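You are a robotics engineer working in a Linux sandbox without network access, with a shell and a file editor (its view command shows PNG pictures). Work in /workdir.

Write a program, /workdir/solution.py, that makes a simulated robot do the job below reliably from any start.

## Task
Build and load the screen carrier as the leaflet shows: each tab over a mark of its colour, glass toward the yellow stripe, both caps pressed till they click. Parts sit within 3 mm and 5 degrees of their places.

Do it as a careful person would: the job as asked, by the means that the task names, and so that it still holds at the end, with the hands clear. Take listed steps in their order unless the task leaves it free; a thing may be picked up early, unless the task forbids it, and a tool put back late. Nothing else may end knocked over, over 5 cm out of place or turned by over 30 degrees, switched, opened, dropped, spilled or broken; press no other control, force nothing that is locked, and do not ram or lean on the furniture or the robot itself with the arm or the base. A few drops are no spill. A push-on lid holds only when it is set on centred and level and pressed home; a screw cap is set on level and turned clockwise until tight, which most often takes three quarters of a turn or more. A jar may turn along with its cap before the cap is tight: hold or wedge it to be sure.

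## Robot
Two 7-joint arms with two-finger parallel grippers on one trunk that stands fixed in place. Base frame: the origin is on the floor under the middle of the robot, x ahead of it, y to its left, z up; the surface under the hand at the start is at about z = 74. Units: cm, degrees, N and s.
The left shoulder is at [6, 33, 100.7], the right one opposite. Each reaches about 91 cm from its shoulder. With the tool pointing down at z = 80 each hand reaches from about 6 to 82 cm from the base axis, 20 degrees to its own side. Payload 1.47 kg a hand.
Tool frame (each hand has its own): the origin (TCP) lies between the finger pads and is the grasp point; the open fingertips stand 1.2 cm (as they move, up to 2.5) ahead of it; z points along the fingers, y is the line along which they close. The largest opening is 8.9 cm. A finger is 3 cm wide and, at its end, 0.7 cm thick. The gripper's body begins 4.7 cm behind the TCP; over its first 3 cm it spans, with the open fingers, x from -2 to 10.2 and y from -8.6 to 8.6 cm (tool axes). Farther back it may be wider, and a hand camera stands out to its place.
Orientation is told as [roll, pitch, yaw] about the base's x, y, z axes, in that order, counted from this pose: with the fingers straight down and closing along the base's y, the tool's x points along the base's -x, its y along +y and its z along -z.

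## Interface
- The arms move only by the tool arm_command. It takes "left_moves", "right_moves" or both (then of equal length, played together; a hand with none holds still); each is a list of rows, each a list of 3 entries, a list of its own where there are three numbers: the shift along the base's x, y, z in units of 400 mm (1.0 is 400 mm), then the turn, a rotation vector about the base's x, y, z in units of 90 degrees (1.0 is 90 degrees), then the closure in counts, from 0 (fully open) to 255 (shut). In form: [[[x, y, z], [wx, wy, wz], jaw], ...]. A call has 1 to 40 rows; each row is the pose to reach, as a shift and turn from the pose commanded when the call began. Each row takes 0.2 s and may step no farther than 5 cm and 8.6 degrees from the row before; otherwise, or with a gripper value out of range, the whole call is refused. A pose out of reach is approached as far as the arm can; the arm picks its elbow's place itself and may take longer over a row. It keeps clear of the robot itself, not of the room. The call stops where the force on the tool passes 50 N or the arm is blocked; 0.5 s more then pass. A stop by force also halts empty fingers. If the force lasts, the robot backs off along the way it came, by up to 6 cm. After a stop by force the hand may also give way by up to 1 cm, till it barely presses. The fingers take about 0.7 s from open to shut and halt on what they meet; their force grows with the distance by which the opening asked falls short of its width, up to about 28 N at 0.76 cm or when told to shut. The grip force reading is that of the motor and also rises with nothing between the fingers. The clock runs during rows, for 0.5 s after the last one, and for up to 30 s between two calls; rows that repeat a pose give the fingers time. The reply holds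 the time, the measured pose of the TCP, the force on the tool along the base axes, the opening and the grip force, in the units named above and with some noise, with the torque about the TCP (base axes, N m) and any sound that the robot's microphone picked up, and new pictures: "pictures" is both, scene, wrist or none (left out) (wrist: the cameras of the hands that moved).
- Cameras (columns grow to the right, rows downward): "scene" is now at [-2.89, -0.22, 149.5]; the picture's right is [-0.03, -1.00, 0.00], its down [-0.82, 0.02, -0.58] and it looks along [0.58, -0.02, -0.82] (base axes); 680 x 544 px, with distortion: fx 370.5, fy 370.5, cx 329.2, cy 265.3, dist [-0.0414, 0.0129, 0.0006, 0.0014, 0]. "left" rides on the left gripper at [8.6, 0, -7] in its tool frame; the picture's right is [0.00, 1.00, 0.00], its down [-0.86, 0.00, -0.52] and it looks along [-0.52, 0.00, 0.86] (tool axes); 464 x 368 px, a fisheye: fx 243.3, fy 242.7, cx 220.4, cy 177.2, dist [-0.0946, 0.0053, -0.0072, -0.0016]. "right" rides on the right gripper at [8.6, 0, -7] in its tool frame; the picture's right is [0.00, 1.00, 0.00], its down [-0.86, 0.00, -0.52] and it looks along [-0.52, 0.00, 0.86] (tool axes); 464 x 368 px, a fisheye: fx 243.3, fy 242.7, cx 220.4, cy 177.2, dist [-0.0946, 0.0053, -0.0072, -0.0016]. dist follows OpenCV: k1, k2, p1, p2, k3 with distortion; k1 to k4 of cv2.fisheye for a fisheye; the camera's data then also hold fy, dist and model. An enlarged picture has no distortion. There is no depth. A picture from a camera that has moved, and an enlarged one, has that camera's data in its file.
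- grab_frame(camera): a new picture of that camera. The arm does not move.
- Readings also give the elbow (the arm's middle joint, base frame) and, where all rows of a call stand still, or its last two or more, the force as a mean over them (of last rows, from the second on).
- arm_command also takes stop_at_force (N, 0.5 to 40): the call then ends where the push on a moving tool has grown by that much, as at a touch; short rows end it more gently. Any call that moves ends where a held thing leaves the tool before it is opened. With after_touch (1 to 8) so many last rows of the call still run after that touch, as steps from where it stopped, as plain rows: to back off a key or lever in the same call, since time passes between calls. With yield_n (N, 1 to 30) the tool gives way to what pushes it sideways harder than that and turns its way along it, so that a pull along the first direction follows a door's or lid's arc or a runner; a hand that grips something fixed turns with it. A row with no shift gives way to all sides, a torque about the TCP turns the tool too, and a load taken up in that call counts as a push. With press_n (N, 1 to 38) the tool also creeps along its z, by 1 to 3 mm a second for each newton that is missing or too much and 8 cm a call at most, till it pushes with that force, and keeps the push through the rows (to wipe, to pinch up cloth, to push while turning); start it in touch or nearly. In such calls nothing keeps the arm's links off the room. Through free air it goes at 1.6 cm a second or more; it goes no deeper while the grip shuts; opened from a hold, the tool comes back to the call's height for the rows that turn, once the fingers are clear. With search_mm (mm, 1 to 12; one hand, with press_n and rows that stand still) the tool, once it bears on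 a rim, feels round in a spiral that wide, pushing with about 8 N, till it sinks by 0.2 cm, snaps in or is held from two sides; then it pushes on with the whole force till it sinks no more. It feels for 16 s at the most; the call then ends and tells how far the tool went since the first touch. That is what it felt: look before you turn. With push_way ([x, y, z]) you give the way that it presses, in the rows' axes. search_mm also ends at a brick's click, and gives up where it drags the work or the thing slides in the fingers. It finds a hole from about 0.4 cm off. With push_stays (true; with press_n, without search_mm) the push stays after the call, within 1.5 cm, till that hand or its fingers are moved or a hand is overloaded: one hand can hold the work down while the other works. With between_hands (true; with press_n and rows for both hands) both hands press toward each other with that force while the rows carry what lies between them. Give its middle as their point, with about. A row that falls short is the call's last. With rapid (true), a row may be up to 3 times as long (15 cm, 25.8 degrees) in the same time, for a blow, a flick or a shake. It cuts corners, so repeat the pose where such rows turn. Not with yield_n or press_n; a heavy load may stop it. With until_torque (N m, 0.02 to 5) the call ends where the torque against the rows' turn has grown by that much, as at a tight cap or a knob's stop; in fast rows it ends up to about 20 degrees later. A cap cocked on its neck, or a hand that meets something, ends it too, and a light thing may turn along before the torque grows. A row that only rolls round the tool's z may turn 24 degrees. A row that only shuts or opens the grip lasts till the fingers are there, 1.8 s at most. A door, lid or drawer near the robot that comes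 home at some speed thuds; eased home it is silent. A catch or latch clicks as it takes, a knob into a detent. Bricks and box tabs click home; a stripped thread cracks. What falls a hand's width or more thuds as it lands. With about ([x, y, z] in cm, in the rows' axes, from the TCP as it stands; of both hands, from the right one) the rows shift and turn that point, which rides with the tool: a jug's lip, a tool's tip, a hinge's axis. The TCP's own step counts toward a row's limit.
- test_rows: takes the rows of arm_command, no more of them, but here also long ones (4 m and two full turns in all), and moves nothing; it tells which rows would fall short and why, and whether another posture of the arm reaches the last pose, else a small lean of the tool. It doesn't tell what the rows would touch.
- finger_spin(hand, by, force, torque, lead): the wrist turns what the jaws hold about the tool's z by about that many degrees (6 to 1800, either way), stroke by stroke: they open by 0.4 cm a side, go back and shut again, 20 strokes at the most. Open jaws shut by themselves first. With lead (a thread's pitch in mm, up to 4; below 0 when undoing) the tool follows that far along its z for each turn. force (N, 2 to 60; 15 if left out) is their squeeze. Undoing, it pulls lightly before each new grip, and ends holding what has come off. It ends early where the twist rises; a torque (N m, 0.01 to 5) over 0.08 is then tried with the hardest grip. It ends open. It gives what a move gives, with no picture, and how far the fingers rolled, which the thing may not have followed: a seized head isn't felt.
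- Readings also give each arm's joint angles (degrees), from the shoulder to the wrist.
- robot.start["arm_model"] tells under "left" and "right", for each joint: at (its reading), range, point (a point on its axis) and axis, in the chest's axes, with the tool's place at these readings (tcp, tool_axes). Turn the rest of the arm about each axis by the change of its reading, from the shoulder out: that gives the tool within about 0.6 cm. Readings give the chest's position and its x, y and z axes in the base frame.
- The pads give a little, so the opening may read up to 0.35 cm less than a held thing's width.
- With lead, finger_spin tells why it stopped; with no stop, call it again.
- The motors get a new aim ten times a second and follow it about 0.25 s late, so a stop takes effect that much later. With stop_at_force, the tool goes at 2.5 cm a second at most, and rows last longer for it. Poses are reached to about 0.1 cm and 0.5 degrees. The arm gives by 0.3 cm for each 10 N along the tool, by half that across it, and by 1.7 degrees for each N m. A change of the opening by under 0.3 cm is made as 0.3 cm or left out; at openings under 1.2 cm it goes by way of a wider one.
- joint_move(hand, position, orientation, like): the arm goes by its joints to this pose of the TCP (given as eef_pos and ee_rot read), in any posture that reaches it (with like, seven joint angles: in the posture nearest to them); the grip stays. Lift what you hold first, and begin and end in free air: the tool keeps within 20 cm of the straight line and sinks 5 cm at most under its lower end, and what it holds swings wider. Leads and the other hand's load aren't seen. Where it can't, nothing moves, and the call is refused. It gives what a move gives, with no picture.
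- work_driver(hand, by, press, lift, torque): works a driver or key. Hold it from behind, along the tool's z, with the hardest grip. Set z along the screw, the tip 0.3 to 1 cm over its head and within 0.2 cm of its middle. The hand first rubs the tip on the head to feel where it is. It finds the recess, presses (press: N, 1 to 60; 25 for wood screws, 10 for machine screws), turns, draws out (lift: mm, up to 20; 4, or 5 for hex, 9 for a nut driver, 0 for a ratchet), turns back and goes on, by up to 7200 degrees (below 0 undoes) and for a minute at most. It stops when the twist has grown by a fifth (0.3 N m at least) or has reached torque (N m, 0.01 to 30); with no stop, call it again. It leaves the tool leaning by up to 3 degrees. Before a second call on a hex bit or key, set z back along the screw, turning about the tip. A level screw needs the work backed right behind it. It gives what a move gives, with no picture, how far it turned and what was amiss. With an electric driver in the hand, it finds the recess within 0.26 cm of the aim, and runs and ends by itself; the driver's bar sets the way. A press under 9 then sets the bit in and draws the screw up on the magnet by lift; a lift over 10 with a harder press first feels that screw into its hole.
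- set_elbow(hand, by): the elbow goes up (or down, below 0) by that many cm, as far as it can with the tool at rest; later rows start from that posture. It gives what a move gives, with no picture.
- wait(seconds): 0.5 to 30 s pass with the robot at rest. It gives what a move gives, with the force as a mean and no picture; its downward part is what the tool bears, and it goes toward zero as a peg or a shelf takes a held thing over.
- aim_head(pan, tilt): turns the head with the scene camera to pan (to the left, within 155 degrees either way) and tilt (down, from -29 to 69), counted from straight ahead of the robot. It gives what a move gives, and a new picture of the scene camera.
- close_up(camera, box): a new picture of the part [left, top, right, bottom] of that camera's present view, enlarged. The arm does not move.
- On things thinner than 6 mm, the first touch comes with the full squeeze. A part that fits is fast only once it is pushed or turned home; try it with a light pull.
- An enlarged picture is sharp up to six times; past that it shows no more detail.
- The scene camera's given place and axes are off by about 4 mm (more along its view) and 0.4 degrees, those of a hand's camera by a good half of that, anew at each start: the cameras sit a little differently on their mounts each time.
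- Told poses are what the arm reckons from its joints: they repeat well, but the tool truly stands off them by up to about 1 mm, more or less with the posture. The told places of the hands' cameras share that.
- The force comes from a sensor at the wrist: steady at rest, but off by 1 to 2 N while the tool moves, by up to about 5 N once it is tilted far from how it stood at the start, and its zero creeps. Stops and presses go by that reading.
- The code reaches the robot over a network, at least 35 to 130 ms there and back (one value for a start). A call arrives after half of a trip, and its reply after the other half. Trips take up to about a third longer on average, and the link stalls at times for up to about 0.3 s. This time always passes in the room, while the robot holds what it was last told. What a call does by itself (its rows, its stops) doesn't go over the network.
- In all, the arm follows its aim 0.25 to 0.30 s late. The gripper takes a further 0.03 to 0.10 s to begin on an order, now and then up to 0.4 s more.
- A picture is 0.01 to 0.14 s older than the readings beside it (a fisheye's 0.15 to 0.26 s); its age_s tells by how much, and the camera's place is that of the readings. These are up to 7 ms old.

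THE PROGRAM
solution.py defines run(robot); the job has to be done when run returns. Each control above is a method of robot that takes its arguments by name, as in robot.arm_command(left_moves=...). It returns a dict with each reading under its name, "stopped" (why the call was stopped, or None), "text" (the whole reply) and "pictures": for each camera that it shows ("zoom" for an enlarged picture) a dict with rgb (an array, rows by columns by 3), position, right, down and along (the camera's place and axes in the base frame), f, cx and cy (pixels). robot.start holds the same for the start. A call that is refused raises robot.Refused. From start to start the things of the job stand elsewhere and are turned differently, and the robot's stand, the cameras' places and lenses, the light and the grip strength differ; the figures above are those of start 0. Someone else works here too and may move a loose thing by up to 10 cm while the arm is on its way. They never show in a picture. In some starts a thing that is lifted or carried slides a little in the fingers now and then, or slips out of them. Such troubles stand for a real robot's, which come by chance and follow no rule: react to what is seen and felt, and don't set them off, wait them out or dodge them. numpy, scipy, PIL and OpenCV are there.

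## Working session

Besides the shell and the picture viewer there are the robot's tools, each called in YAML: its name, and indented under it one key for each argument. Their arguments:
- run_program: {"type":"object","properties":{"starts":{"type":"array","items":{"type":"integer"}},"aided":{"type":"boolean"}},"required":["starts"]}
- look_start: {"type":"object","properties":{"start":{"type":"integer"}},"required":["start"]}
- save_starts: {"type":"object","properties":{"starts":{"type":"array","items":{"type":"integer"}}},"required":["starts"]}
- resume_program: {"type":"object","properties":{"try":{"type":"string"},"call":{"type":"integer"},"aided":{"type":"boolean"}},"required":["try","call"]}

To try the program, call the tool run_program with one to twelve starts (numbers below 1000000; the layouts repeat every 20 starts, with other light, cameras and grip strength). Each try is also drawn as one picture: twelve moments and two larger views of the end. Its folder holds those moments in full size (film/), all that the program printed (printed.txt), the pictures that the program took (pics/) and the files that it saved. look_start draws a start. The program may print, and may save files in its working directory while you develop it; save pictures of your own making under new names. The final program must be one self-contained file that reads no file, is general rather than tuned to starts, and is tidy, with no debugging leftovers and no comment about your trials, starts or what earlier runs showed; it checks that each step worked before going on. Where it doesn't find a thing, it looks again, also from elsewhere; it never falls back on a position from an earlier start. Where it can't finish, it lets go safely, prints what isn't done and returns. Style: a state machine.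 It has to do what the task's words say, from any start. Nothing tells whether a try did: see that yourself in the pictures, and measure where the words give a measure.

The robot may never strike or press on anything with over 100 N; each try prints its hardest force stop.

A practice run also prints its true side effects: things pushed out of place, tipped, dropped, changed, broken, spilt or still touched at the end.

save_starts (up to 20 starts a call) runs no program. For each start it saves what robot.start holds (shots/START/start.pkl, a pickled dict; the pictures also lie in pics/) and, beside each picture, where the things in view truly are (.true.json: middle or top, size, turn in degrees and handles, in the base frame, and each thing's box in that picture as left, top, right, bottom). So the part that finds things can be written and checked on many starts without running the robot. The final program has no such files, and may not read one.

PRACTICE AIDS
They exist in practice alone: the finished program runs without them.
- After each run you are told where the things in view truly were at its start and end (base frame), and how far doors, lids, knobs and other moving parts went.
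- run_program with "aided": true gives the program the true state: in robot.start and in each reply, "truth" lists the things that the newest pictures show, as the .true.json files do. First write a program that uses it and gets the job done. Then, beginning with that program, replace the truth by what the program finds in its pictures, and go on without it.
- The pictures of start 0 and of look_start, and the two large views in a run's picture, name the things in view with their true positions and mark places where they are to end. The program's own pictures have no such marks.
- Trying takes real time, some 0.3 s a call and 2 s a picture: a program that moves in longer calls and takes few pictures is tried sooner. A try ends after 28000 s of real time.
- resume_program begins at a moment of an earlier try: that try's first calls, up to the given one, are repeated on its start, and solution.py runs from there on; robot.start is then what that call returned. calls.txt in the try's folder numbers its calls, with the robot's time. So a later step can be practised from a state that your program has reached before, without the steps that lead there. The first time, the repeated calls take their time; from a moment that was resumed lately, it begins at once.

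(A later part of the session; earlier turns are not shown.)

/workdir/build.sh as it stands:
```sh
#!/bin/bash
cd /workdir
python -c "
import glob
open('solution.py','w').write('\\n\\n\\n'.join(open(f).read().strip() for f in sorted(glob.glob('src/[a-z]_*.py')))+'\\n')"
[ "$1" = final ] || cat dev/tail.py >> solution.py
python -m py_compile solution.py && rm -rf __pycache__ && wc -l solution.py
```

```bash
cd /workdir && cp -r src backup/src_ctx17b && ./build.sh final && wc -l solution.py && awk 'length>120' solution.py | wc -l && tail -30 solution.py && cat dev/tally.sh && dev/tally.sh 087
```

```text
2658 solution.py
2658 solution.py
0
    # ------------------------------------------------------------ the end

    def set_down(self, attitude):
        """Lays the load on a free spot of the table, with the tool in this attitude."""
        arm = self.arm
        tool = plan_set_down(arm, attitude, self.bench.surroundings(self.part)[1:], self.bench.ahead)
        arm.travel(raised(tool, SAG + 0.5))
        arm.feel(raised(tool, -1.0), force=3.0, pace=0.12)
        self.part.pose, arm.load = arm.pose @ arm.load.pose, None
        arm.grip(self.span + 2.0)
        arm.move(arm.aim @ frame(z=-5.0), pace=1.0)

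    def give_up(self, trouble):
        """Lets go safely and tells what is left to do."""
        print(f"Stopped because {trouble}. Not done:", ", ".join(step.kind.name for step in self.bench.todo))
        with suppress(Trouble, Dropped, self.link.robot.Refused):
            if self.load:
                self.set_down(DOWN)
        for arm in self.arms.values():
            with suppress(Trouble, Dropped, self.link.robot.Refused):
                arm.park(OVER_A_HEAP)

    def finish(self):
        for arm in self.arms.values():
            arm.park()
        print("The carrier is built and loaded.")


def run(robot):
    Job(robot).run()
#!/bin/bash
# tally.sh RUNPREFIX: one line a start
for d in /workdir/runs/$1*; do echo -n "$(basename $d | sed s/start//): "; awk '
/^STATE/{printf "|%s", $2} /INJECT/{printf " I"} /left the tool/{printf " DROP"} /^recover/{printf " r"} /^salvage/{printf " s"} /^inspect/{printf " i"} /^hand_over/{printf " H"} /^push_free/{printf " P"} /^gauge/{printf " g"} /^(right_cap|stand_cap)/{printf " U"}
/^survey/{printf " sv"} /^find_base/{if (NR>5) printf " fb"} /STUCK/{printf " x"} /      grip /{printf "%s", $3} /fingers miss/{printf " miss"} /not where/{printf " nw"} /slides in/{printf " sl"} /not click/{printf " nc"} /^GIVE/{printf " %s", $0} /^finish/{printf " DONE"}' $d/log.txt | sed 's/\(|[0-9]*\)\(|[0-9]*\)*\(|[0-9]*\)/\3/g'; echo; done
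087_3016: |9 x|12 x|14 DONE
087_3017: |7 x|10 x|13 x|14 DONE
087_3018: |2 sl i x|5 DROP r|14 DONE
087_3019: |14 DONE
087_3020: |9 x|14 DONE
087_3021: |14 DONE
087_3022: |2 DROP r sc7.7 i H i|4 DROP r|12 sv|14 DONE
087_3023: |14 DONE
087_3024: |11 miss nw sv|14 DONE
087_3025: |14 DONE
087_3026: |9 x x|12 x x x g|13 miss nw sv|14 DONE
087_3027: |12 sv|14 DONE
```

```bash
cd /workdir && ls && ls src && grep -n "open(\|savez\|imwrite\|truth\|pickle\|TODO\|debug\|start [0-9]" solution.py | head -20
```

```text
backup
build.sh
dev
pics
runs
shots
solution.py
src
start0
view
a_geometry.py
b_vision.py
b_volume.py
c_parts.py
d_arm.py
e_plan.py
e_rescue.py
f_bench.py
f_fallen.py
g_job.py
```

run_program:
  starts: [3028,3029,3030,3031,3032,3033,3034,3035,3036,3037,3038,3039]

```text
start 3028: the program ran to its end; ended at 638 s after 347 calls; force stops 0; side effects: none; picture: runs/088_start3028/film.png
truly, at the start (base frame, cm): carrier base middle [67.1, 1.0, 74.8], turned -99.0 degrees; ribbed side panel middle [65.3, 30.8, 77.8], turned -105.0 degrees; notched cross rail middle [63.5, 23.8, 77.3], turned -15.0 degrees; ribbed side panel middle [64.4, 27.1, 77.8], turned -105.0 degrees; notched cross rail middle [62.5, 20.1, 77.3], turned -15.0 degrees; keeper bar middle [67.8, 45.4, 74.5], turned 67.0 degrees; green-tabbed screen middle [69.6, -23.1, 78.9], turned -84.0 degrees; green-tabbed screen middle [60.9, -23.9, 78.9], turned -84.0 degrees; green-tabbed screen middle [75.3, -22.5, 78.9], turned 96.0 degrees; purple-tabbed screen middle [58.0, -24.2, 79.0], turned -84.0 degrees; purple-tabbed screen middle [66.7, -23.4, 79.0], turned 96.0 degrees; red-tabbed screen middle [63.8, -23.7, 79.1], turned -84.0 degrees; red-tabbed screen middle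 [72.5, -22.8, 79.1], turned -84.0 degrees; locking cap middle [61.4, -41.5, 74.8], turned 20.0 degrees; locking cap middle [50.4, -22.5, 74.8], turned -123.0 degrees; slotted panel holder middle [64.0, 25.6, 74.7], turned -105.0 degrees
truly, at the end (base frame, cm): carrier base middle [58.5, 2.3, 74.8], turned -97.0 degrees; ribbed side panel middle [59.5, 10.6, 77.9], turned -97.0 degrees; notched cross rail middle [67.8, 1.2, 82.6], turned 83.0 degrees; ribbed side panel middle [57.4, -6.0, 77.9], turned 83.0 degrees; notched cross rail middle [49.1, 3.5, 82.6], turned 83.0 degrees; keeper bar middle [58.4, 2.4, 83.7], turned 83.0 degrees; green-tabbed screen middle [53.7, 2.9, 79.9], turned -97.0 degrees; green-tabbed screen middle [56.1, 2.6, 79.9], turned -97.0 degrees; green-tabbed screen middle [51.3, 3.2, 79.9], turned -97.0 degrees; purple-tabbed screen middle [60.9, 2.0, 80.0], turned -97.0 degrees; purple-tabbed screen middle [58.5, 2.3, 80.0], turned -97.0 degrees; red-tabbed screen middle [63.3, 1.7, 80.1], turned -97.0 degrees; red-tabbed screen middle [65.6, 1.4, 80.1], turned -97.0 degrees; locking cap middle [49.1, 3.5, 85.1], turned -15.0 degrees; locking cap middle [67.8, 1.2, 85.1], turned -86.0 degrees
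The carrier is built and loaded.

start 3029: the program ran to its end; ended at 727 s after 363 calls; force stops 0; side effects: none; picture: runs/088_start3029/film.png
truly, at the start (base frame, cm): carrier base middle [59.2, 5.0, 74.8], turned -91.0 degrees; ribbed side panel middle [62.1, 31.1, 77.8], turned -95.0 degrees; notched cross rail middle [61.5, 23.8, 77.3], turned -5.0 degrees; ribbed side panel middle [61.8, 27.3, 77.8], turned -95.0 degrees; notched cross rail middle [61.2, 20.0, 77.3], turned -5.0 degrees; keeper bar middle [68.7, 49.9, 74.5], turned -31.0 degrees; green-tabbed screen middle [61.7, -20.7, 78.9], turned -104.0 degrees; green-tabbed screen middle [53.2, -18.6, 78.9], turned -104.0 degrees; green-tabbed screen middle [67.3, -22.1, 78.9], turned 76.0 degrees; purple-tabbed screen middle [50.4, -17.9, 79.0], turned -104.0 degrees; purple-tabbed screen middle [58.9, -20.0, 79.0], turned 76.0 degrees; red-tabbed screen middle [56.1, -19.3, 79.1], turned -104.0 degrees; red-tabbed screen middle [64.5, -21.4, 79.1], turned -104.0 degrees; locking cap middle [72.5, -36.8, 74.8], turned -57.0 degrees; locking cap middle [52.8, -36.5, 74.8], turned 26.0 degrees; slotted screen holder middle [58.9, -20.0, 75.1], turned -104.0 degrees
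truly, at the end (base frame, cm): carrier base middle [59.2, 5.0, 74.8], turned -91.0 degrees; ribbed side panel middle [59.3, 13.3, 77.9], turned -91.0 degrees; notched cross rail middle [68.5, 4.9, 82.6], turned 89.0 degrees; ribbed side panel middle [59.1, -3.4, 77.9], turned 89.0 degrees; notched cross rail middle [49.7, 5.1, 82.6], turned 89.0 degrees; keeper bar middle [59.0, 4.9, 83.7], turned -90.0 degrees; green-tabbed screen middle [54.4, 5.0, 79.9], turned -91.0 degrees; green-tabbed screen middle [56.8, 4.9, 79.9], turned -91.0 degrees; green-tabbed screen middle [51.9, 5.0, 79.9], turned -91.0 degrees; purple-tabbed screen middle [61.6, 4.9, 80.0], turned -91.0 degrees; purple-tabbed screen middle [59.1, 4.9, 80.0], turned -91.0 degrees; red-tabbed screen middle [63.9, 4.9, 80.1], turned -91.0 degrees; red-tabbed screen middle [66.4, 4.8, 80.1], turned -91.0 degrees; locking cap middle [68.5, 4.9, 85.1], turned 48.0 degrees; locking cap middle [49.7, 5.1, 85.1], turned 68.0 degrees
The carrier is built and loaded.

start 3030: the program ran to its end; ended at 633 s after 342 calls; force stops 0; side effects: none; picture: runs/088_start3030/film.png
truly, at the start (base frame, cm): carrier base middle [68.7, 2.7, 74.8], turned -83.0 degrees; ribbed side panel middle [70.4, 29.5, 77.8], turned -91.0 degrees; notched cross rail middle [70.2, 22.2, 77.3], turned -1.0 degrees; ribbed side panel middle [70.3, 25.7, 77.8], turned -91.0 degrees; notched cross rail middle [70.2, 18.4, 77.3], turned -1.0 degrees; keeper bar middle [64.6, 41.9, 74.5], turned 95.0 degrees; green-tabbed screen middle [73.8, -22.2, 78.9], turned -82.0 degrees; green-tabbed screen middle [65.2, -23.4, 78.9], turned -82.0 degrees; green-tabbed screen middle [79.6, -21.4, 78.9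], turned 98.0 degrees; purple-tabbed screen middle [62.3, -23.8, 79.0], turned -82.0 degrees; purple-tabbed screen middle [70.9, -22.6, 79.0], turned 98.0 degrees; red-tabbed screen middle [68.1, -23.0, 79.1], turned -82.0 degrees; red-tabbed screen middle [76.7, -21.8, 79.1], turned -82.0 degrees; locking cap middle [53.1, -20.0, 74.8], turned -131.0 degrees; locking cap middle [64.2, -45.6, 74.8], turned 26.0 degrees; slotted screen holder middle [70.9, -22.6, 75.1], turned -82.0 degrees
truly, at the end (base frame, cm): carrier base middle [59.3, 1.8, 74.8], turned -81.0 degrees; ribbed side panel middle [58.0, 10.0, 77.9], turned -81.0 degrees; notched cross rail middle [49.9, 0.3, 82.6], turned 99.0 degrees; ribbed side panel middle [60.5, -6.5, 77.9], turned 99.0 degrees; notched cross rail middle [68.5, 3.2, 82.6], turned 99.0 degrees; keeper bar middle [59.2, 1.6, 83.7], turned -81.0 degrees; green-tabbed screen middle [54.5, 1.0, 79.9], turned -81.0 degrees; green-tabbed screen middle [56.9, 1.4, 79.9], turned -81.0 degrees; green-tabbed screen middle [52.1, 0.7, 79.9], turned -81.0 degrees; purple-tabbed screen middle [61.6, 2.1, 80.0], turned -81.0 degrees; purple-tabbed screen middle [59.2, 1.8, 80.0], turned -81.0 degrees; red-tabbed screen middle [64.0, 2.5, 80.1], turned -81.0 degrees; red-tabbed screen middle [66.4, 2.9, 80.1], turned -81.0 degrees; locking cap middle [49.9, 0.3, 85.1], turned 117.0 degrees; locking cap middle [68.5, 3.2, 85.1], turned 141.0 degrees
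The carrier is built and loaded.

start 3031: the program ran to its end; ended at 746 s after 379 calls; force stops 0; side effects: none; picture: runs/088_start3031/film.png
truly, at the start (base frame, cm): carrier base middle [65.8, -4.4, 74.8], turned -74.0 degrees; ribbed side panel middle [68.8, 23.6, 77.8], turned -88.0 degrees; notched cross rail middle [69.0, 16.3, 77.3], turned 2.0 degrees; ribbed side panel middle [68.9, 19.8, 77.8], turned -88.0 degrees; notched cross rail middle [69.2, 12.5, 77.3], turned 2.0 degrees; keeper bar middle [60.3, 41.5, 74.5], turned -137.0 degrees; green-tabbed screen middle [73.9, -30.1, 78.9], turned -92.0 degrees; green-tabbed screen middle [65.2, -29.8, 78.9], turned -92.0 degrees; green-tabbed screen middle [79.7, -30.4, 78.9], turned 88.0 degrees; purple-tabbed screen middle [62.3, -29.7, 79.0], turned -92.0 degrees; purple-tabbed screen middle [71.0, -30.0, 79.0], turned 88.0 degrees; red-tabbed screen middle [68.1, -29.9, 79.1], turned -92.0 degrees; red-tabbed screen middle [76.8, -30.3, 79.1], turned -92.0 degrees; locking cap middle [73.4, -45.0, 74.8], turned -8.0 degrees; locking cap middle [56.5, -32.9, 74.8], turned 32.0 degrees; slotted screen holder middle [71.0, -30.0, 75.1], turned -92.0 degrees
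truly, at the end (base frame, cm): carrier base middle [60.3, -3.6, 74.8], turned -73.0 degrees; ribbed side panel middle [57.9, 4.4, 77.9], turned -73.0 degrees; notched cross rail middle [51.4, -6.3, 82.6], turned -73.0 degrees; ribbed side panel middle [62.8, -11.5, 77.9], turned 107.0 degrees; notched cross rail middle [69.3, -0.8, 82.6], turned 107.0 degrees; keeper bar middle [60.4, -3.6, 83.7], turned 107.0 degrees; green-tabbed screen middle [55.7, -4.9, 79.9], turned -73.0 degrees; green-tabbed screen middle [58.0, -4.2, 79.9], turned -73.0 degrees; green-tabbed screen middle [53.5, -5.6, 79.9], turned -73.0 degrees; purple-tabbed screen middle [62.6, -2.8, 80.0], turned -73.0 degrees; purple-tabbed screen middle [60.3, -3.5, 80.0], turned -73.0 degrees; red-tabbed screen middle [64.9, -2.1, 80.1], turned -73.0 degrees; red-tabbed screen middle [67.2, -1.4, 80.1], turned -73.0 degrees; locking cap middle [69.3, -0.8, 85.1], turned 55.0 degrees; locking cap middle [51.4, -6.3, 85.1], turned -78.0 degrees
The carrier is built and loaded.

start 3032: the program ran to its end; ended at 691 s after 347 calls; force stops 0; side effects: none; picture: runs/088_start3032/film.png
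truly, at the start (base frame, cm): carrier base middle [65.4, 11.5, 74.8], turned 171.0 degrees; ribbed side panel middle [71.5, 41.5, 77.8], turned -92.0 degrees; notched cross rail middle [71.3, 34.2, 77.3], turned -2.0 degrees; ribbed side panel middle [71.4, 37.7, 77.8], turned -92.0 degrees; notched cross rail middle [71.2, 30.4, 77.3], turned -2.0 degrees; keeper bar middle [66.1, 56.9, 74.5], turned -31.0 degrees; green-tabbed screen middle [72.0, -15.6, 78.9], turned -99.0 degrees; green-tabbed screen middle [63.4, -14.2, 78.9], turned -99.0 degrees; green-tabbed screen middle [77.7, -16.5, 78.9], turned 81.0 degrees; purple-tabbed screen middle [60.5, -13.7, 79.0], turned -99.0 degrees; purple-tabbed screen middle [69.1, -15.1, 79.0], turned 81.0 degrees; red-tabbed screen middle [66.2, -14.7, 79.1], turned -99.0 degrees; red-tabbed screen middle [74.8, -16.0, 79.1], turned -99.0 degrees; locking cap middle [87.5, -15.6, 74.8], turned 68.0 degrees; locking cap middle [66.2, -29.4, 74.8], turned 106.0 degrees
truly, at the end (base frame, cm): carrier base middle [58.5, 10.4, 74.8], turned 172.0 degrees; ribbed side panel middle [50.3, 11.7, 77.9], turned -8.0 degrees; notched cross rail middle [57.2, 1.2, 82.6], turned -8.0 degrees; ribbed side panel middle [66.8, 9.2, 77.9], turned 172.0 degrees; notched cross rail middle [59.9, 19.7, 82.6], turned -8.0 degrees; keeper bar middle [58.6, 10.5, 83.7], turned -8.0 degrees; green-tabbed screen middle [59.2, 15.2, 79.9], turned 172.0 degrees; green-tabbed screen middle [59.5, 17.6, 79.9], turned 172.0 degrees; green-tabbed screen middle [58.8, 12.8, 79.9], turned 172.0 degrees; purple-tabbed screen middle [58.1, 8.1, 80.0], turned 172.0 degrees; purple-tabbed screen middle [58.5, 10.4, 80.0], turned 172.0 degrees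; red-tabbed screen middle [57.8, 5.7, 80.1], turned 172.0 degrees; red-tabbed screen middle [57.4, 3.3, 80.1], turned 172.0 degrees; locking cap middle [59.9, 19.7, 85.1], turned 137.0 degrees; locking cap middle [57.2, 1.2, 85.1], turned -47.0 degrees
The carrier is built and loaded.

start 3033: the program ran to its end; ended at 555 s after 308 calls; force stops 0; side effects: none; picture: runs/088_start3033/film.png
truly, at the start (base frame, cm): carrier base middle [49.3, -4.8, 74.8], turned 179.0 degrees; ribbed side panel middle [44.8, 24.7, 77.8], turned -77.0 degrees; notched cross rail middle [46.4, 17.6, 77.3], turned 13.0 degrees; ribbed side panel middle [45.6, 21.0, 77.8], turned -77.0 degrees; notched cross rail middle [47.2, 13.9, 77.3], turned 13.0 degrees; keeper bar middle [44.4, 40.3, 74.5], turned -87.0 degrees; green-tabbed screen middle [43.2, -29.7, 78.9], turned -98.0 degrees; green-tabbed screen middle [34.6, -28.5, 78.9], turned -98.0 degrees; green-tabbed screen middle [49.0, -30.4, 78.9], turned 82.0 degrees; purple-tabbed screen middle [31.7, -28.1, 79.0], turned -98.0 degrees; purple-tabbed screen middle [40.3, -29.3, 79.0], turned 82.0 degrees; red-tabbed screen middle [37.5, -28.9, 79.1], turned -98.0 degrees; red-tabbed screen middle [46.1, -30.0, 79.1], turned -98.0 degrees; locking cap middle [66.5, -29.7, 74.8], turned -114.0 degrees; locking cap middle [46.5, -44.8, 74.8], turned -86.0 degrees; slotted screen holder middle [40.3, -29.3, 75.1], turned -98.0 degrees
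truly, at the end (base frame, cm): carrier base middle [49.3, -4.7, 74.8], turned 179.0 degrees; ribbed side panel middle [41.0, -4.6, 77.9], turned -1.0 degrees; notched cross rail middle [49.3, -14.2, 82.6], turned -1.0 degrees; ribbed side panel middle [57.7, -4.9, 77.9], turned 179.0 degrees; notched cross rail middle [49.5, 4.7, 82.6], turned -1.0 degrees; keeper bar middle [49.4, -4.7, 83.7], turned -1.0 degrees; green-tabbed screen middle [49.5, 0.1, 79.9], turned 179.0 degrees; green-tabbed screen middle [49.4, -2.4, 79.9], turned 180.0 degrees; green-tabbed screen middle [49.5, 2.4, 79.9], turned 179.0 degrees; purple-tabbed screen middle [49.4, -7.2, 80.0], turned 180.0 degrees; purple-tabbed screen middle [49.4, -4.7, 80.0], turned 179.0 degrees; red-tabbed screen middle [49.4, -9.5, 80.1], turned 179.0 degrees; red-tabbed screen middle [49.3, -12.0, 80.1], turned 179.0 degrees; locking cap middle [49.3, -14.2, 85.1], turned 97.0 degrees; locking cap middle [49.5, 4.7, 85.1], turned -58.0 degrees; slotted screen holder middle [40.4, -29.3, 75.1], turned -98.0 degrees
The carrier is built and loaded.

start 3034: the program ran to its end; ended at 635 s after 341 calls; force stops 0; side effects: none; picture: runs/088_start3034/film.png
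truly, at the start (base frame, cm): carrier base middle [65.8, -2.2, 74.8], turned -85.0 degrees; ribbed side panel middle [66.2, 27.2, 77.8], turned -91.0 degrees; notched cross rail middle [66.0, 19.9, 77.3], turned -1.0 degrees; ribbed side panel middle [66.1, 23.4, 77.8], turned -91.0 degrees; notched cross rail middle [65.9, 16.1, 77.3], turned -1.0 degrees; keeper bar middle [59.9, 43.4, 74.5], turned -98.0 degrees; green-tabbed screen middle [68.2, -26.8, 78.9], turned -83.0 degrees; green-tabbed screen middle [59.6, -27.9, 78.9], turned -83.0 degrees; green-tabbed screen middle [74.0, -26.2, 78.9], turned 97.0 degrees; purple-tabbed screen middle [56.7, -28.2, 79.0], turned -83.0 degrees; purple-tabbed screen middle [65.3, -27.2, 79.0], turned 97.0 degrees; red-tabbed screen middle [62.5, -27.5, 79.1], turned -83.0 degrees; red-tabbed screen middle [71.1, -26.5, 79.1], turned -83.0 degrees; locking cap middle [64.8, -44.7, 74.8], turned -76.0 degrees; locking cap middle [55.7, -42.3, 74.8], turned 50.0 degrees
truly, at the end (base frame, cm): carrier base middle [58.4, -2.5, 74.8], turned -83.0 degrees; ribbed side panel middle [57.4, 5.8, 77.9], turned -83.0 degrees; notched cross rail middle [67.7, -1.4, 82.6], turned 97.0 degrees; ribbed side panel middle [59.4, -10.8, 77.9], turned 97.0 degrees; notched cross rail middle [49.1, -3.6, 82.6], turned -83.0 degrees; keeper bar middle [58.4, -2.6, 83.7], turned 97.0 degrees; green-tabbed screen middle [53.6, -3.0, 79.9], turned -83.0 degrees; green-tabbed screen middle [56.0, -2.7, 79.9], turned -83.0 degrees; green-tabbed screen middle [51.2, -3.3, 79.9], turned -83.0 degrees; purple-tabbed screen middle [60.8, -2.2, 80.0], turned -83.0 degrees; purple-tabbed screen middle [58.3, -2.4, 80.0], turned -83.0 degrees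; red-tabbed screen middle [63.2, -1.9, 80.1], turned -83.0 degrees; red-tabbed screen middle [65.5, -1.6, 80.1], turned -83.0 degrees; locking cap middle [67.7, -1.4, 85.1], turned -39.0 degrees; locking cap middle [49.1, -3.6, 85.1], turned 87.0 degrees
The carrier is built and loaded.

start 3035: the program ran to its end; ended at 596 s after 310 calls; force stops 0; side effects: none; picture: runs/088_start3035/film.png
truly, at the start (base frame, cm): carrier base middle [58.6, 4.9, 74.8], turned -92.0 degrees; ribbed side panel middle [56.0, 32.0, 77.8], turned -96.0 degrees; notched cross rail middle [55.2, 24.7, 77.3], turned -6.0 degrees; ribbed side panel middle [55.5, 28.2, 77.8], turned -96.0 degrees; notched cross rail middle [54.8, 21.0, 77.3], turned -6.0 degrees; keeper bar middle [67.4, 49.2, 74.5], turned -1.0 degrees; green-tabbed screen middle [60.0, -19.4, 78.9], turned -103.0 degrees; green-tabbed screen middle [51.6, -17.4, 78.9], turned -103.0 degrees; green-tabbed screen middle [65.7, -20.7, 78.9], turned 77.0 degrees; purple-tabbed screen middle [48.8, -16.7, 79.0], turned -103.0 degrees; purple-tabbed screen middle [57.2, -18.7, 79.0], turned 77.0 degrees; red-tabbed screen middle [54.4, -18.0, 79.1], turned -103.0 degrees; red-tabbed screen middle [62.9, -20.0, 79.1], turned -103.0 degrees; locking cap middle [76.7, -27.2, 74.8], turned 138.0 degrees; locking cap middle [74.8, -35.4, 74.8], turned 163.0 degrees; slotted panel holder middle [55.4, 26.6, 74.7], turned -96.0 degrees
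truly, at the end (base frame, cm): carrier base middle [58.6, 4.9, 74.8], turned -91.0 degrees; ribbed side panel middle [58.8, 13.2, 77.9], turned -91.0 degrees; notched cross rail middle [68.0, 4.7, 82.6], turned 89.0 degrees; ribbed side panel middle [58.5, -3.5, 77.9], turned 89.0 degrees; notched cross rail middle [49.2, 5.1, 82.6], turned 89.0 degrees; keeper bar middle [58.5, 4.8, 83.7], turned -91.0 degrees; green-tabbed screen middle [53.9, 5.0, 79.9], turned -91.0 degrees; green-tabbed screen middle [56.3, 4.9, 79.9], turned -91.0 degrees; green-tabbed screen middle [51.5, 5.0, 79.9], turned -91.0 degrees; purple-tabbed screen middle [61.1, 4.8, 80.0], turned -91.0 degrees; purple-tabbed screen middle [58.7, 4.9, 80.0], turned -91.0 degrees; red-tabbed screen middle [63.5, 4.8, 80.1], turned -91.0 degrees; red-tabbed screen middle [65.9, 4.7, 80.1], turned -91.0 degrees; locking cap middle [68.0, 4.7, 85.1], turned -163.0 degrees; locking cap middle [49.2, 5.1, 85.1], turned -158.0 degrees
The carrier is built and loaded.

start 3036: the program ran to its end; ended at 626 s after 336 calls; force stops 0; side effects: none; picture: runs/088_start3036/film.png
truly, at the start (base frame, cm): carrier base middle [70.3, -6.6, 74.8], turned 93.0 degrees; ribbed side panel middle [62.5, 21.1, 77.8], turned -99.0 degrees; notched cross rail middle [61.4, 13.9, 77.3], turned -9.0 degrees; ribbed side panel middle [61.9, 17.3, 77.8], turned -99.0 degrees; notched cross rail middle [60.8, 10.1, 77.3], turned -9.0 degrees; keeper bar middle [73.6, 29.6, 74.5], turned 89.0 degrees; green-tabbed screen middle [63.9, -29.5, 78.9], turned -86.0 degrees; green-tabbed screen middle [55.3, -30.2, 78.9], turned -86.0 degrees; green-tabbed screen middle [69.7, -29.1,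 78.9], turned 94.0 degrees; purple-tabbed screen middle [52.4, -30.4, 79.0], turned -86.0 degrees; purple-tabbed screen middle [61.1, -29.7, 79.0], turned 94.0 degrees; red-tabbed screen middle [58.2, -29.9, 79.1], turned -86.0 degrees; red-tabbed screen middle [66.8, -29.3, 79.1], turned -86.0 degrees; locking cap middle [70.9, -44.7, 74.8], turned 162.0 degrees; locking cap middle [91.5, -39.2, 74.8], turned 37.0 degrees; slotted screen holder middle [61.1, -29.7, 75.1], turned -86.0 degrees
truly, at the end (base frame, cm): carrier base middle [58.9, -5.1, 74.8], turned 95.0 degrees; ribbed side panel middle [58.2, 3.2, 77.9], turned -85.0 degrees; notched cross rail middle [49.5, -6.0, 82.6], turned -85.0 degrees; ribbed side panel middle [59.6, -13.5, 77.9], turned 95.0 degrees; notched cross rail middle [68.3, -4.3, 82.6], turned 95.0 degrees; keeper bar middle [59.0, -5.2, 83.7], turned 95.0 degrees; green-tabbed screen middle [63.7, -4.8, 79.9], turned 95.0 degrees; green-tabbed screen middle [61.2, -5.0, 79.9], turned 95.0 degrees; green-tabbed screen middle [66.1, -4.5, 79.9], turned 95.0 degrees; purple-tabbed screen middle [56.5, -5.4, 80.0], turned 95.0 degrees; purple-tabbed screen middle [58.9, -5.2, 80.0], turned 95.0 degrees; red-tabbed screen middle [54.1, -5.6, 80.1], turned 95.0 degrees; red-tabbed screen middle [51.8, -5.8, 80.1], turned 95.0 degrees; locking cap middle [49.5, -6.0, 85.1], turned -57.0 degrees; locking cap middle [68.3, -4.3, 85.1], turned 87.0 degrees
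The carrier is built and loaded.

start 3037: the program ran to its end; ended at 612 s after 316 calls; force stops 0; side effects: none; picture: runs/088_start3037/film.png
truly, at the start (base frame, cm): carrier base middle [49.1, 2.0, 74.8], turned 171.0 degrees; ribbed side panel middle [53.3, 32.9, 77.8], turned -90.0 degrees; notched cross rail middle [53.3, 25.6, 77.3], turned 0.0 degrees; ribbed side panel middle [53.3, 29.1, 77.8], turned -90.0 degrees; notched cross rail middle [53.3, 21.8, 77.3], turned 0.0 degrees; keeper bar middle [50.5, 42.8, 74.5], turned -113.0 degrees; green-tabbed screen middle [55.3, -23.6, 78.9], turned -93.0 degrees; green-tabbed screen middle [46.6, -23.1, 78.9], turned -93.0 degrees; green-tabbed screen middle [61.1, -23.9, 78.9], turned 87.0 degrees; purple-tabbed screen middle [43.7, -22.9, 79.0], turned -93.0 degrees; purple-tabbed screen middle [52.4, -23.4, 79.0], turned 87.0 degrees; red-tabbed screen middle [49.5, -23.2, 79.1], turned -93.0 degrees; red-tabbed screen middle [58.2, -23.7, 79.1], turned -93.0 degrees; locking cap middle [64.4, -9.4, 74.8], turned -155.0 degrees; locking cap middle [41.4, -40.9, 74.8], turned 132.0 degrees; slotted panel holder middle [53.3, 27.5, 74.7], turned -90.0 degrees
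truly, at the end (base frame, cm): carrier base middle [49.1, 2.0, 74.8], turned 171.0 degrees; ribbed side panel middle [57.4, 0.7, 77.9], turned 171.0 degrees; notched cross rail middle [50.6, 11.3, 82.6], turned -9.0 degrees; ribbed side panel middle [40.9, 3.4, 77.9], turned -9.0 degrees; notched cross rail middle [47.6, -7.2, 82.6], turned -9.0 degrees; keeper bar middle [49.2, 2.0, 83.7], turned -9.0 degrees; green-tabbed screen middle [49.8, 6.8, 79.9], turned 171.0 degrees; green-tabbed screen middle [49.4, 4.5, 79.9], turned 171.0 degrees; green-tabbed screen middle [50.2, 9.2, 79.9], turned 171.0 degrees; purple-tabbed screen middle [48.6, -0.4, 80.0], turned 171.0 degrees; purple-tabbed screen middle [49.0, 2.1, 80.0], turned 171.0 degrees; red-tabbed screen middle [48.2, -2.7, 80.1], turned 171.0 degrees; red-tabbed screen middle [47.9, -5.0, 80.1], turned 171.0 degrees; locking cap middle [47.6, -7.2, 85.1], turned -105.0 degrees; locking cap middle [50.6, 11.3, 85.1], turned -18.0 degrees; slotted panel holder middle [53.3, 27.5, 74.7], turned -90.0 degrees
The carrier is built and loaded.

start 3038: the program ran to its end; ended at 653 s after 342 calls; force stops 0; side effects: none; picture: runs/088_start3038/film.png
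truly, at the start (base frame, cm): carrier base middle [53.8, 10.0, 74.8], turned 89.0 degrees; ribbed side panel middle [60.0, 38.5, 77.8], turned -93.0 degrees; notched cross rail middle [59.6, 31.3, 77.3], turned -3.0 degrees; ribbed side panel middle [59.8, 34.7, 77.8], turned -93.0 degrees; notched cross rail middle [59.4, 27.5, 77.3], turned -3.0 degrees; keeper bar middle [54.9, 52.6, 74.5], turned 141.0 degrees; green-tabbed screen middle [63.2, -14.3, 78.9], turned -81.0 degrees; green-tabbed screen middle [54.6, -15.7, 78.9], turned -81.0 degrees; green-tabbed screen middle [68.9, -13.5, 78.9], turned 99.0 degrees; purple-tabbed screen middle [51.7, -16.1, 79.0], turned -81.0 degrees; purple-tabbed screen middle [60.3, -14.8, 79.0], turned 99.0 degrees; red-tabbed screen middle [57.5, -15.2, 79.1], turned -81.0 degrees; red-tabbed screen middle [66.1, -13.9, 79.1], turned -81.0 degrees; locking cap middle [44.7, -9.4, 74.8], turned -151.0 degrees; locking cap middle [56.6, -39.2, 74.8], turned 140.0 degrees; slotted screen holder middle [60.3, -14.8, 75.1], turned -81.0 degrees
truly, at the end (base frame, cm): carrier base middle [53.8, 10.0, 74.8], turned 89.0 degrees; ribbed side panel middle [53.6, 1.7, 77.9], turned 89.0 degrees; notched cross rail middle [44.4, 10.3, 82.6], turned -92.0 degrees; ribbed side panel middle [54.0, 18.4, 77.9], turned -91.0 degrees; notched cross rail middle [63.2, 9.8, 82.6], turned -92.0 degrees; keeper bar middle [53.8, 10.0, 83.7], turned 88.0 degrees; green-tabbed screen middle [58.6, 10.0, 79.9], turned 88.0 degrees; green-tabbed screen middle [56.2, 10.1, 79.9], turned 89.0 degrees; green-tabbed screen middle [61.0, 10.0, 79.9], turned 89.0 degrees; purple-tabbed screen middle [51.4, 10.2, 80.0], turned 89.0 degrees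; purple-tabbed screen middle [53.8, 10.1, 80.0], turned 89.0 degrees; red-tabbed screen middle [49.0, 10.3, 80.1], turned 89.0 degrees; red-tabbed screen middle [46.6, 10.3, 80.1], turned 89.0 degrees; locking cap middle [63.2, 9.8, 85.1], turned 27.0 degrees; locking cap middle [44.4, 10.3, 85.1], turned -87.0 degrees; slotted panel holder middle [59.7, 33.2, 74.7], turned -93.0 degrees
The carrier is built and loaded.

start 3039: the program ran to its end; ended at 540 s after 296 calls; force stops 0; side effects: none; picture: runs/088_start3039/film.png
truly, at the start (base frame, cm): carrier base middle [53.8, -0.8, 74.8], turned 0.0 degrees; ribbed side panel middle [64.1, 28.9, 77.8], turned -98.0 degrees; notched cross rail middle [63.1, 21.7, 77.3], turned -8.0 degrees; ribbed side panel middle [63.6, 25.1, 77.8], turned -98.0 degrees; notched cross rail middle [62.5, 17.9, 77.3], turned -8.0 degrees; keeper bar middle [60.0, 42.3, 74.5], turned 84.0 degrees; green-tabbed screen middle [68.2, -24.1, 78.9], turned -89.0 degrees; green-tabbed screen middle [59.5, -24.3, 78.9], turned -89.0 degrees; green-tabbed screen middle [74.0, -24.0, 78.9], turned 91.0 degrees; purple-tabbed screen middle [56.6, -24.4, 79.0], turned -89.0 degrees; purple-tabbed screen middle [65.3, -24.2, 79.0], turned 91.0 degrees; red-tabbed screen middle [62.4, -24.3, 79.1], turned -89.0 degrees; red-tabbed screen middle [71.1, -24.1, 79.1], turned -89.0 degrees; locking cap middle [69.5, -42.7, 74.8], turned -49.0 degrees; locking cap middle [50.3, -37.2, 74.8], turned 39.0 degrees; slotted panel holder middle [63.3, 23.6, 74.7], turned -98.0 degrees
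truly, at the end (base frame, cm): carrier base middle [53.8, -0.8, 74.8], turned 0.0 degrees; ribbed side panel middle [45.6, -0.8, 77.9], turned 0.0 degrees; notched cross rail middle [54.1, 8.5, 82.6], turned 0.0 degrees; ribbed side panel middle [62.3, -0.9, 77.9], turned 180.0 degrees; notched cross rail middle [54.0, -10.3, 82.6], turned 0.0 degrees; keeper bar middle [54.1, -1.0, 83.7], turned 0.0 degrees; green-tabbed screen middle [54.0, -5.7, 79.9], turned 0.0 degrees; green-tabbed screen middle [54.0, -3.3, 79.9], turned -1.0 degrees; green-tabbed screen middle [53.9, -8.1, 79.9], turned -1.0 degrees; purple-tabbed screen middle [54.0, 1.5, 80.0], turned -1.0 degrees; purple-tabbed screen middle [54.0, -0.9, 80.0], turned -1.0 degrees; red-tabbed screen middle [54.0, 3.9, 80.1], turned -1.0 degrees; red-tabbed screen middle [54.0, 6.3, 80.1], turned 0.0 degrees; locking cap middle [54.1, 8.5, 85.1], turned -4.0 degrees; locking cap middle [54.0, -10.3, 85.1], turned -111.0 degrees
The carrier is built and loaded.
```

View /workdir/runs/088_start3036/film.png

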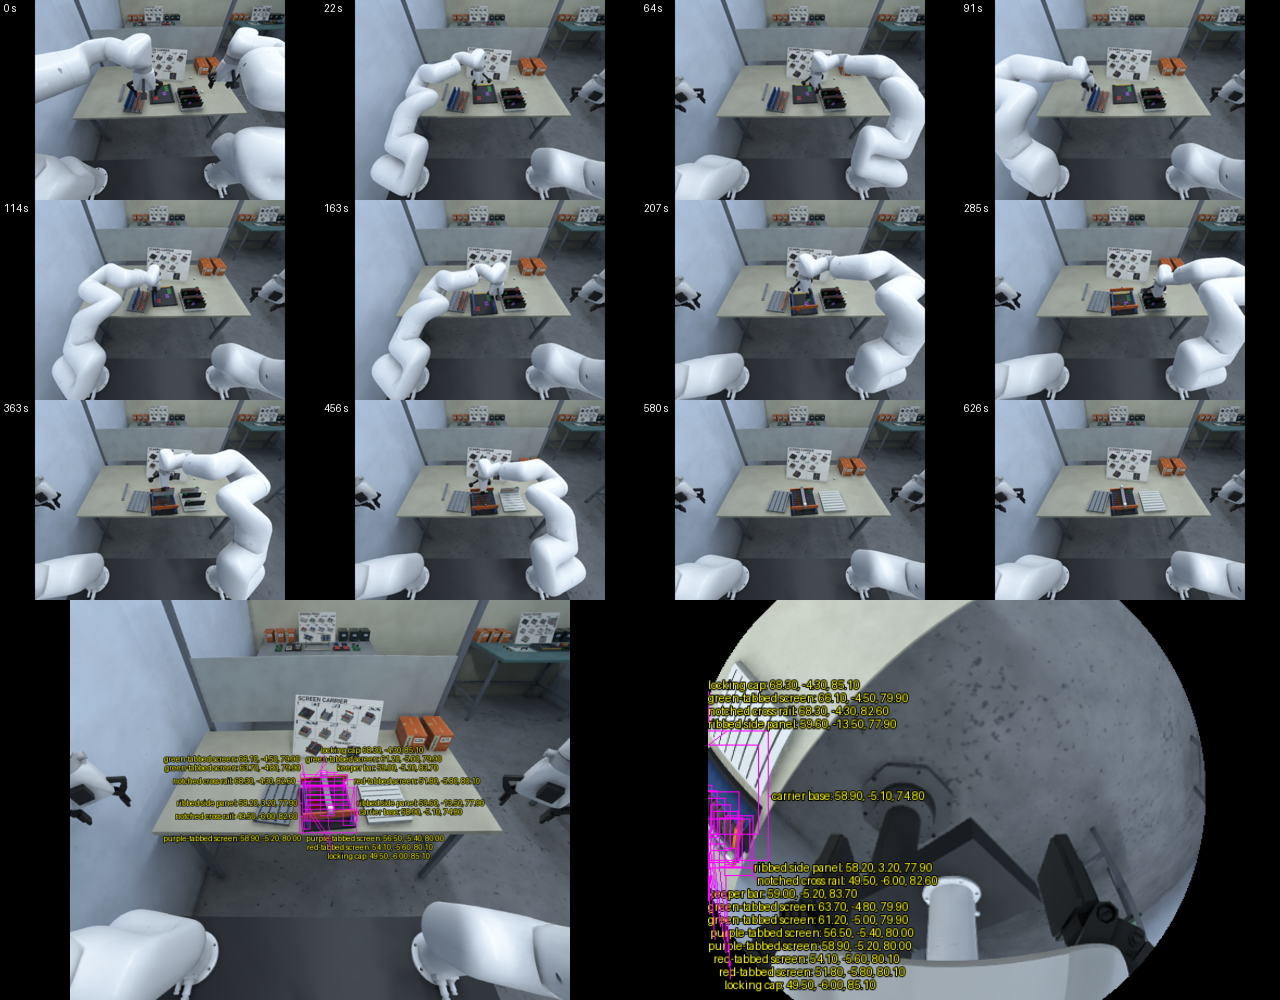

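```bash
cd /workdir && cp solution.py backup/solution_final_d.py && ls runs/088_start3031 && head -20 runs/088_start3031/calls.txt | cut -c1-220; for d in runs/088_*; do echo "$d left:$(grep -c -i 'left the tool\|leaves the tool\|thud' $d/calls.txt) calls:$(wc -l < $d/calls.txt)"; done; grep -i -c "left the tool" runs/087_start3022/calls.txt
```

```text
calls.txt
film
film.png
pics
printed.txt
solution.py
1 5.1 s arm_command
2 7.7 s arm_command
3 9.2 s set_elbow
4 14.2 s arm_command
5 16.8 s arm_command
6 17.9 s aim_head
7 17.9 s close_up
8 18.0 s close_up
9 18.1 s close_up
10 24.5 s arm_command
11 24.5 s grab_frame
12 26.6 s arm_command
13 26.7 s grab_frame
14 30.6 s arm_command
15 30.6 s grab_frame
16 33.5 s arm_command
17 33.6 s grab_frame
18 37.5 s arm_command
19 37.5 s grab_frame
20 39.6 s arm_command
runs/088_start3028 left:0 calls:347
runs/088_start3029 left:0 calls:363
runs/088_start3030 left:0 calls:342
runs/088_start3031 left:0 calls:379
runs/088_start3032 left:0 calls:347
runs/088_start3033 left:0 calls:308
runs/088_start3034 left:0 calls:341
runs/088_start3035 left:0 calls:310
runs/088_start3036 left:0 calls:336
runs/088_start3037 left:0 calls:316
runs/088_start3038 left:0 calls:342
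runs/088_start3039 left:0 calls:296
0
```

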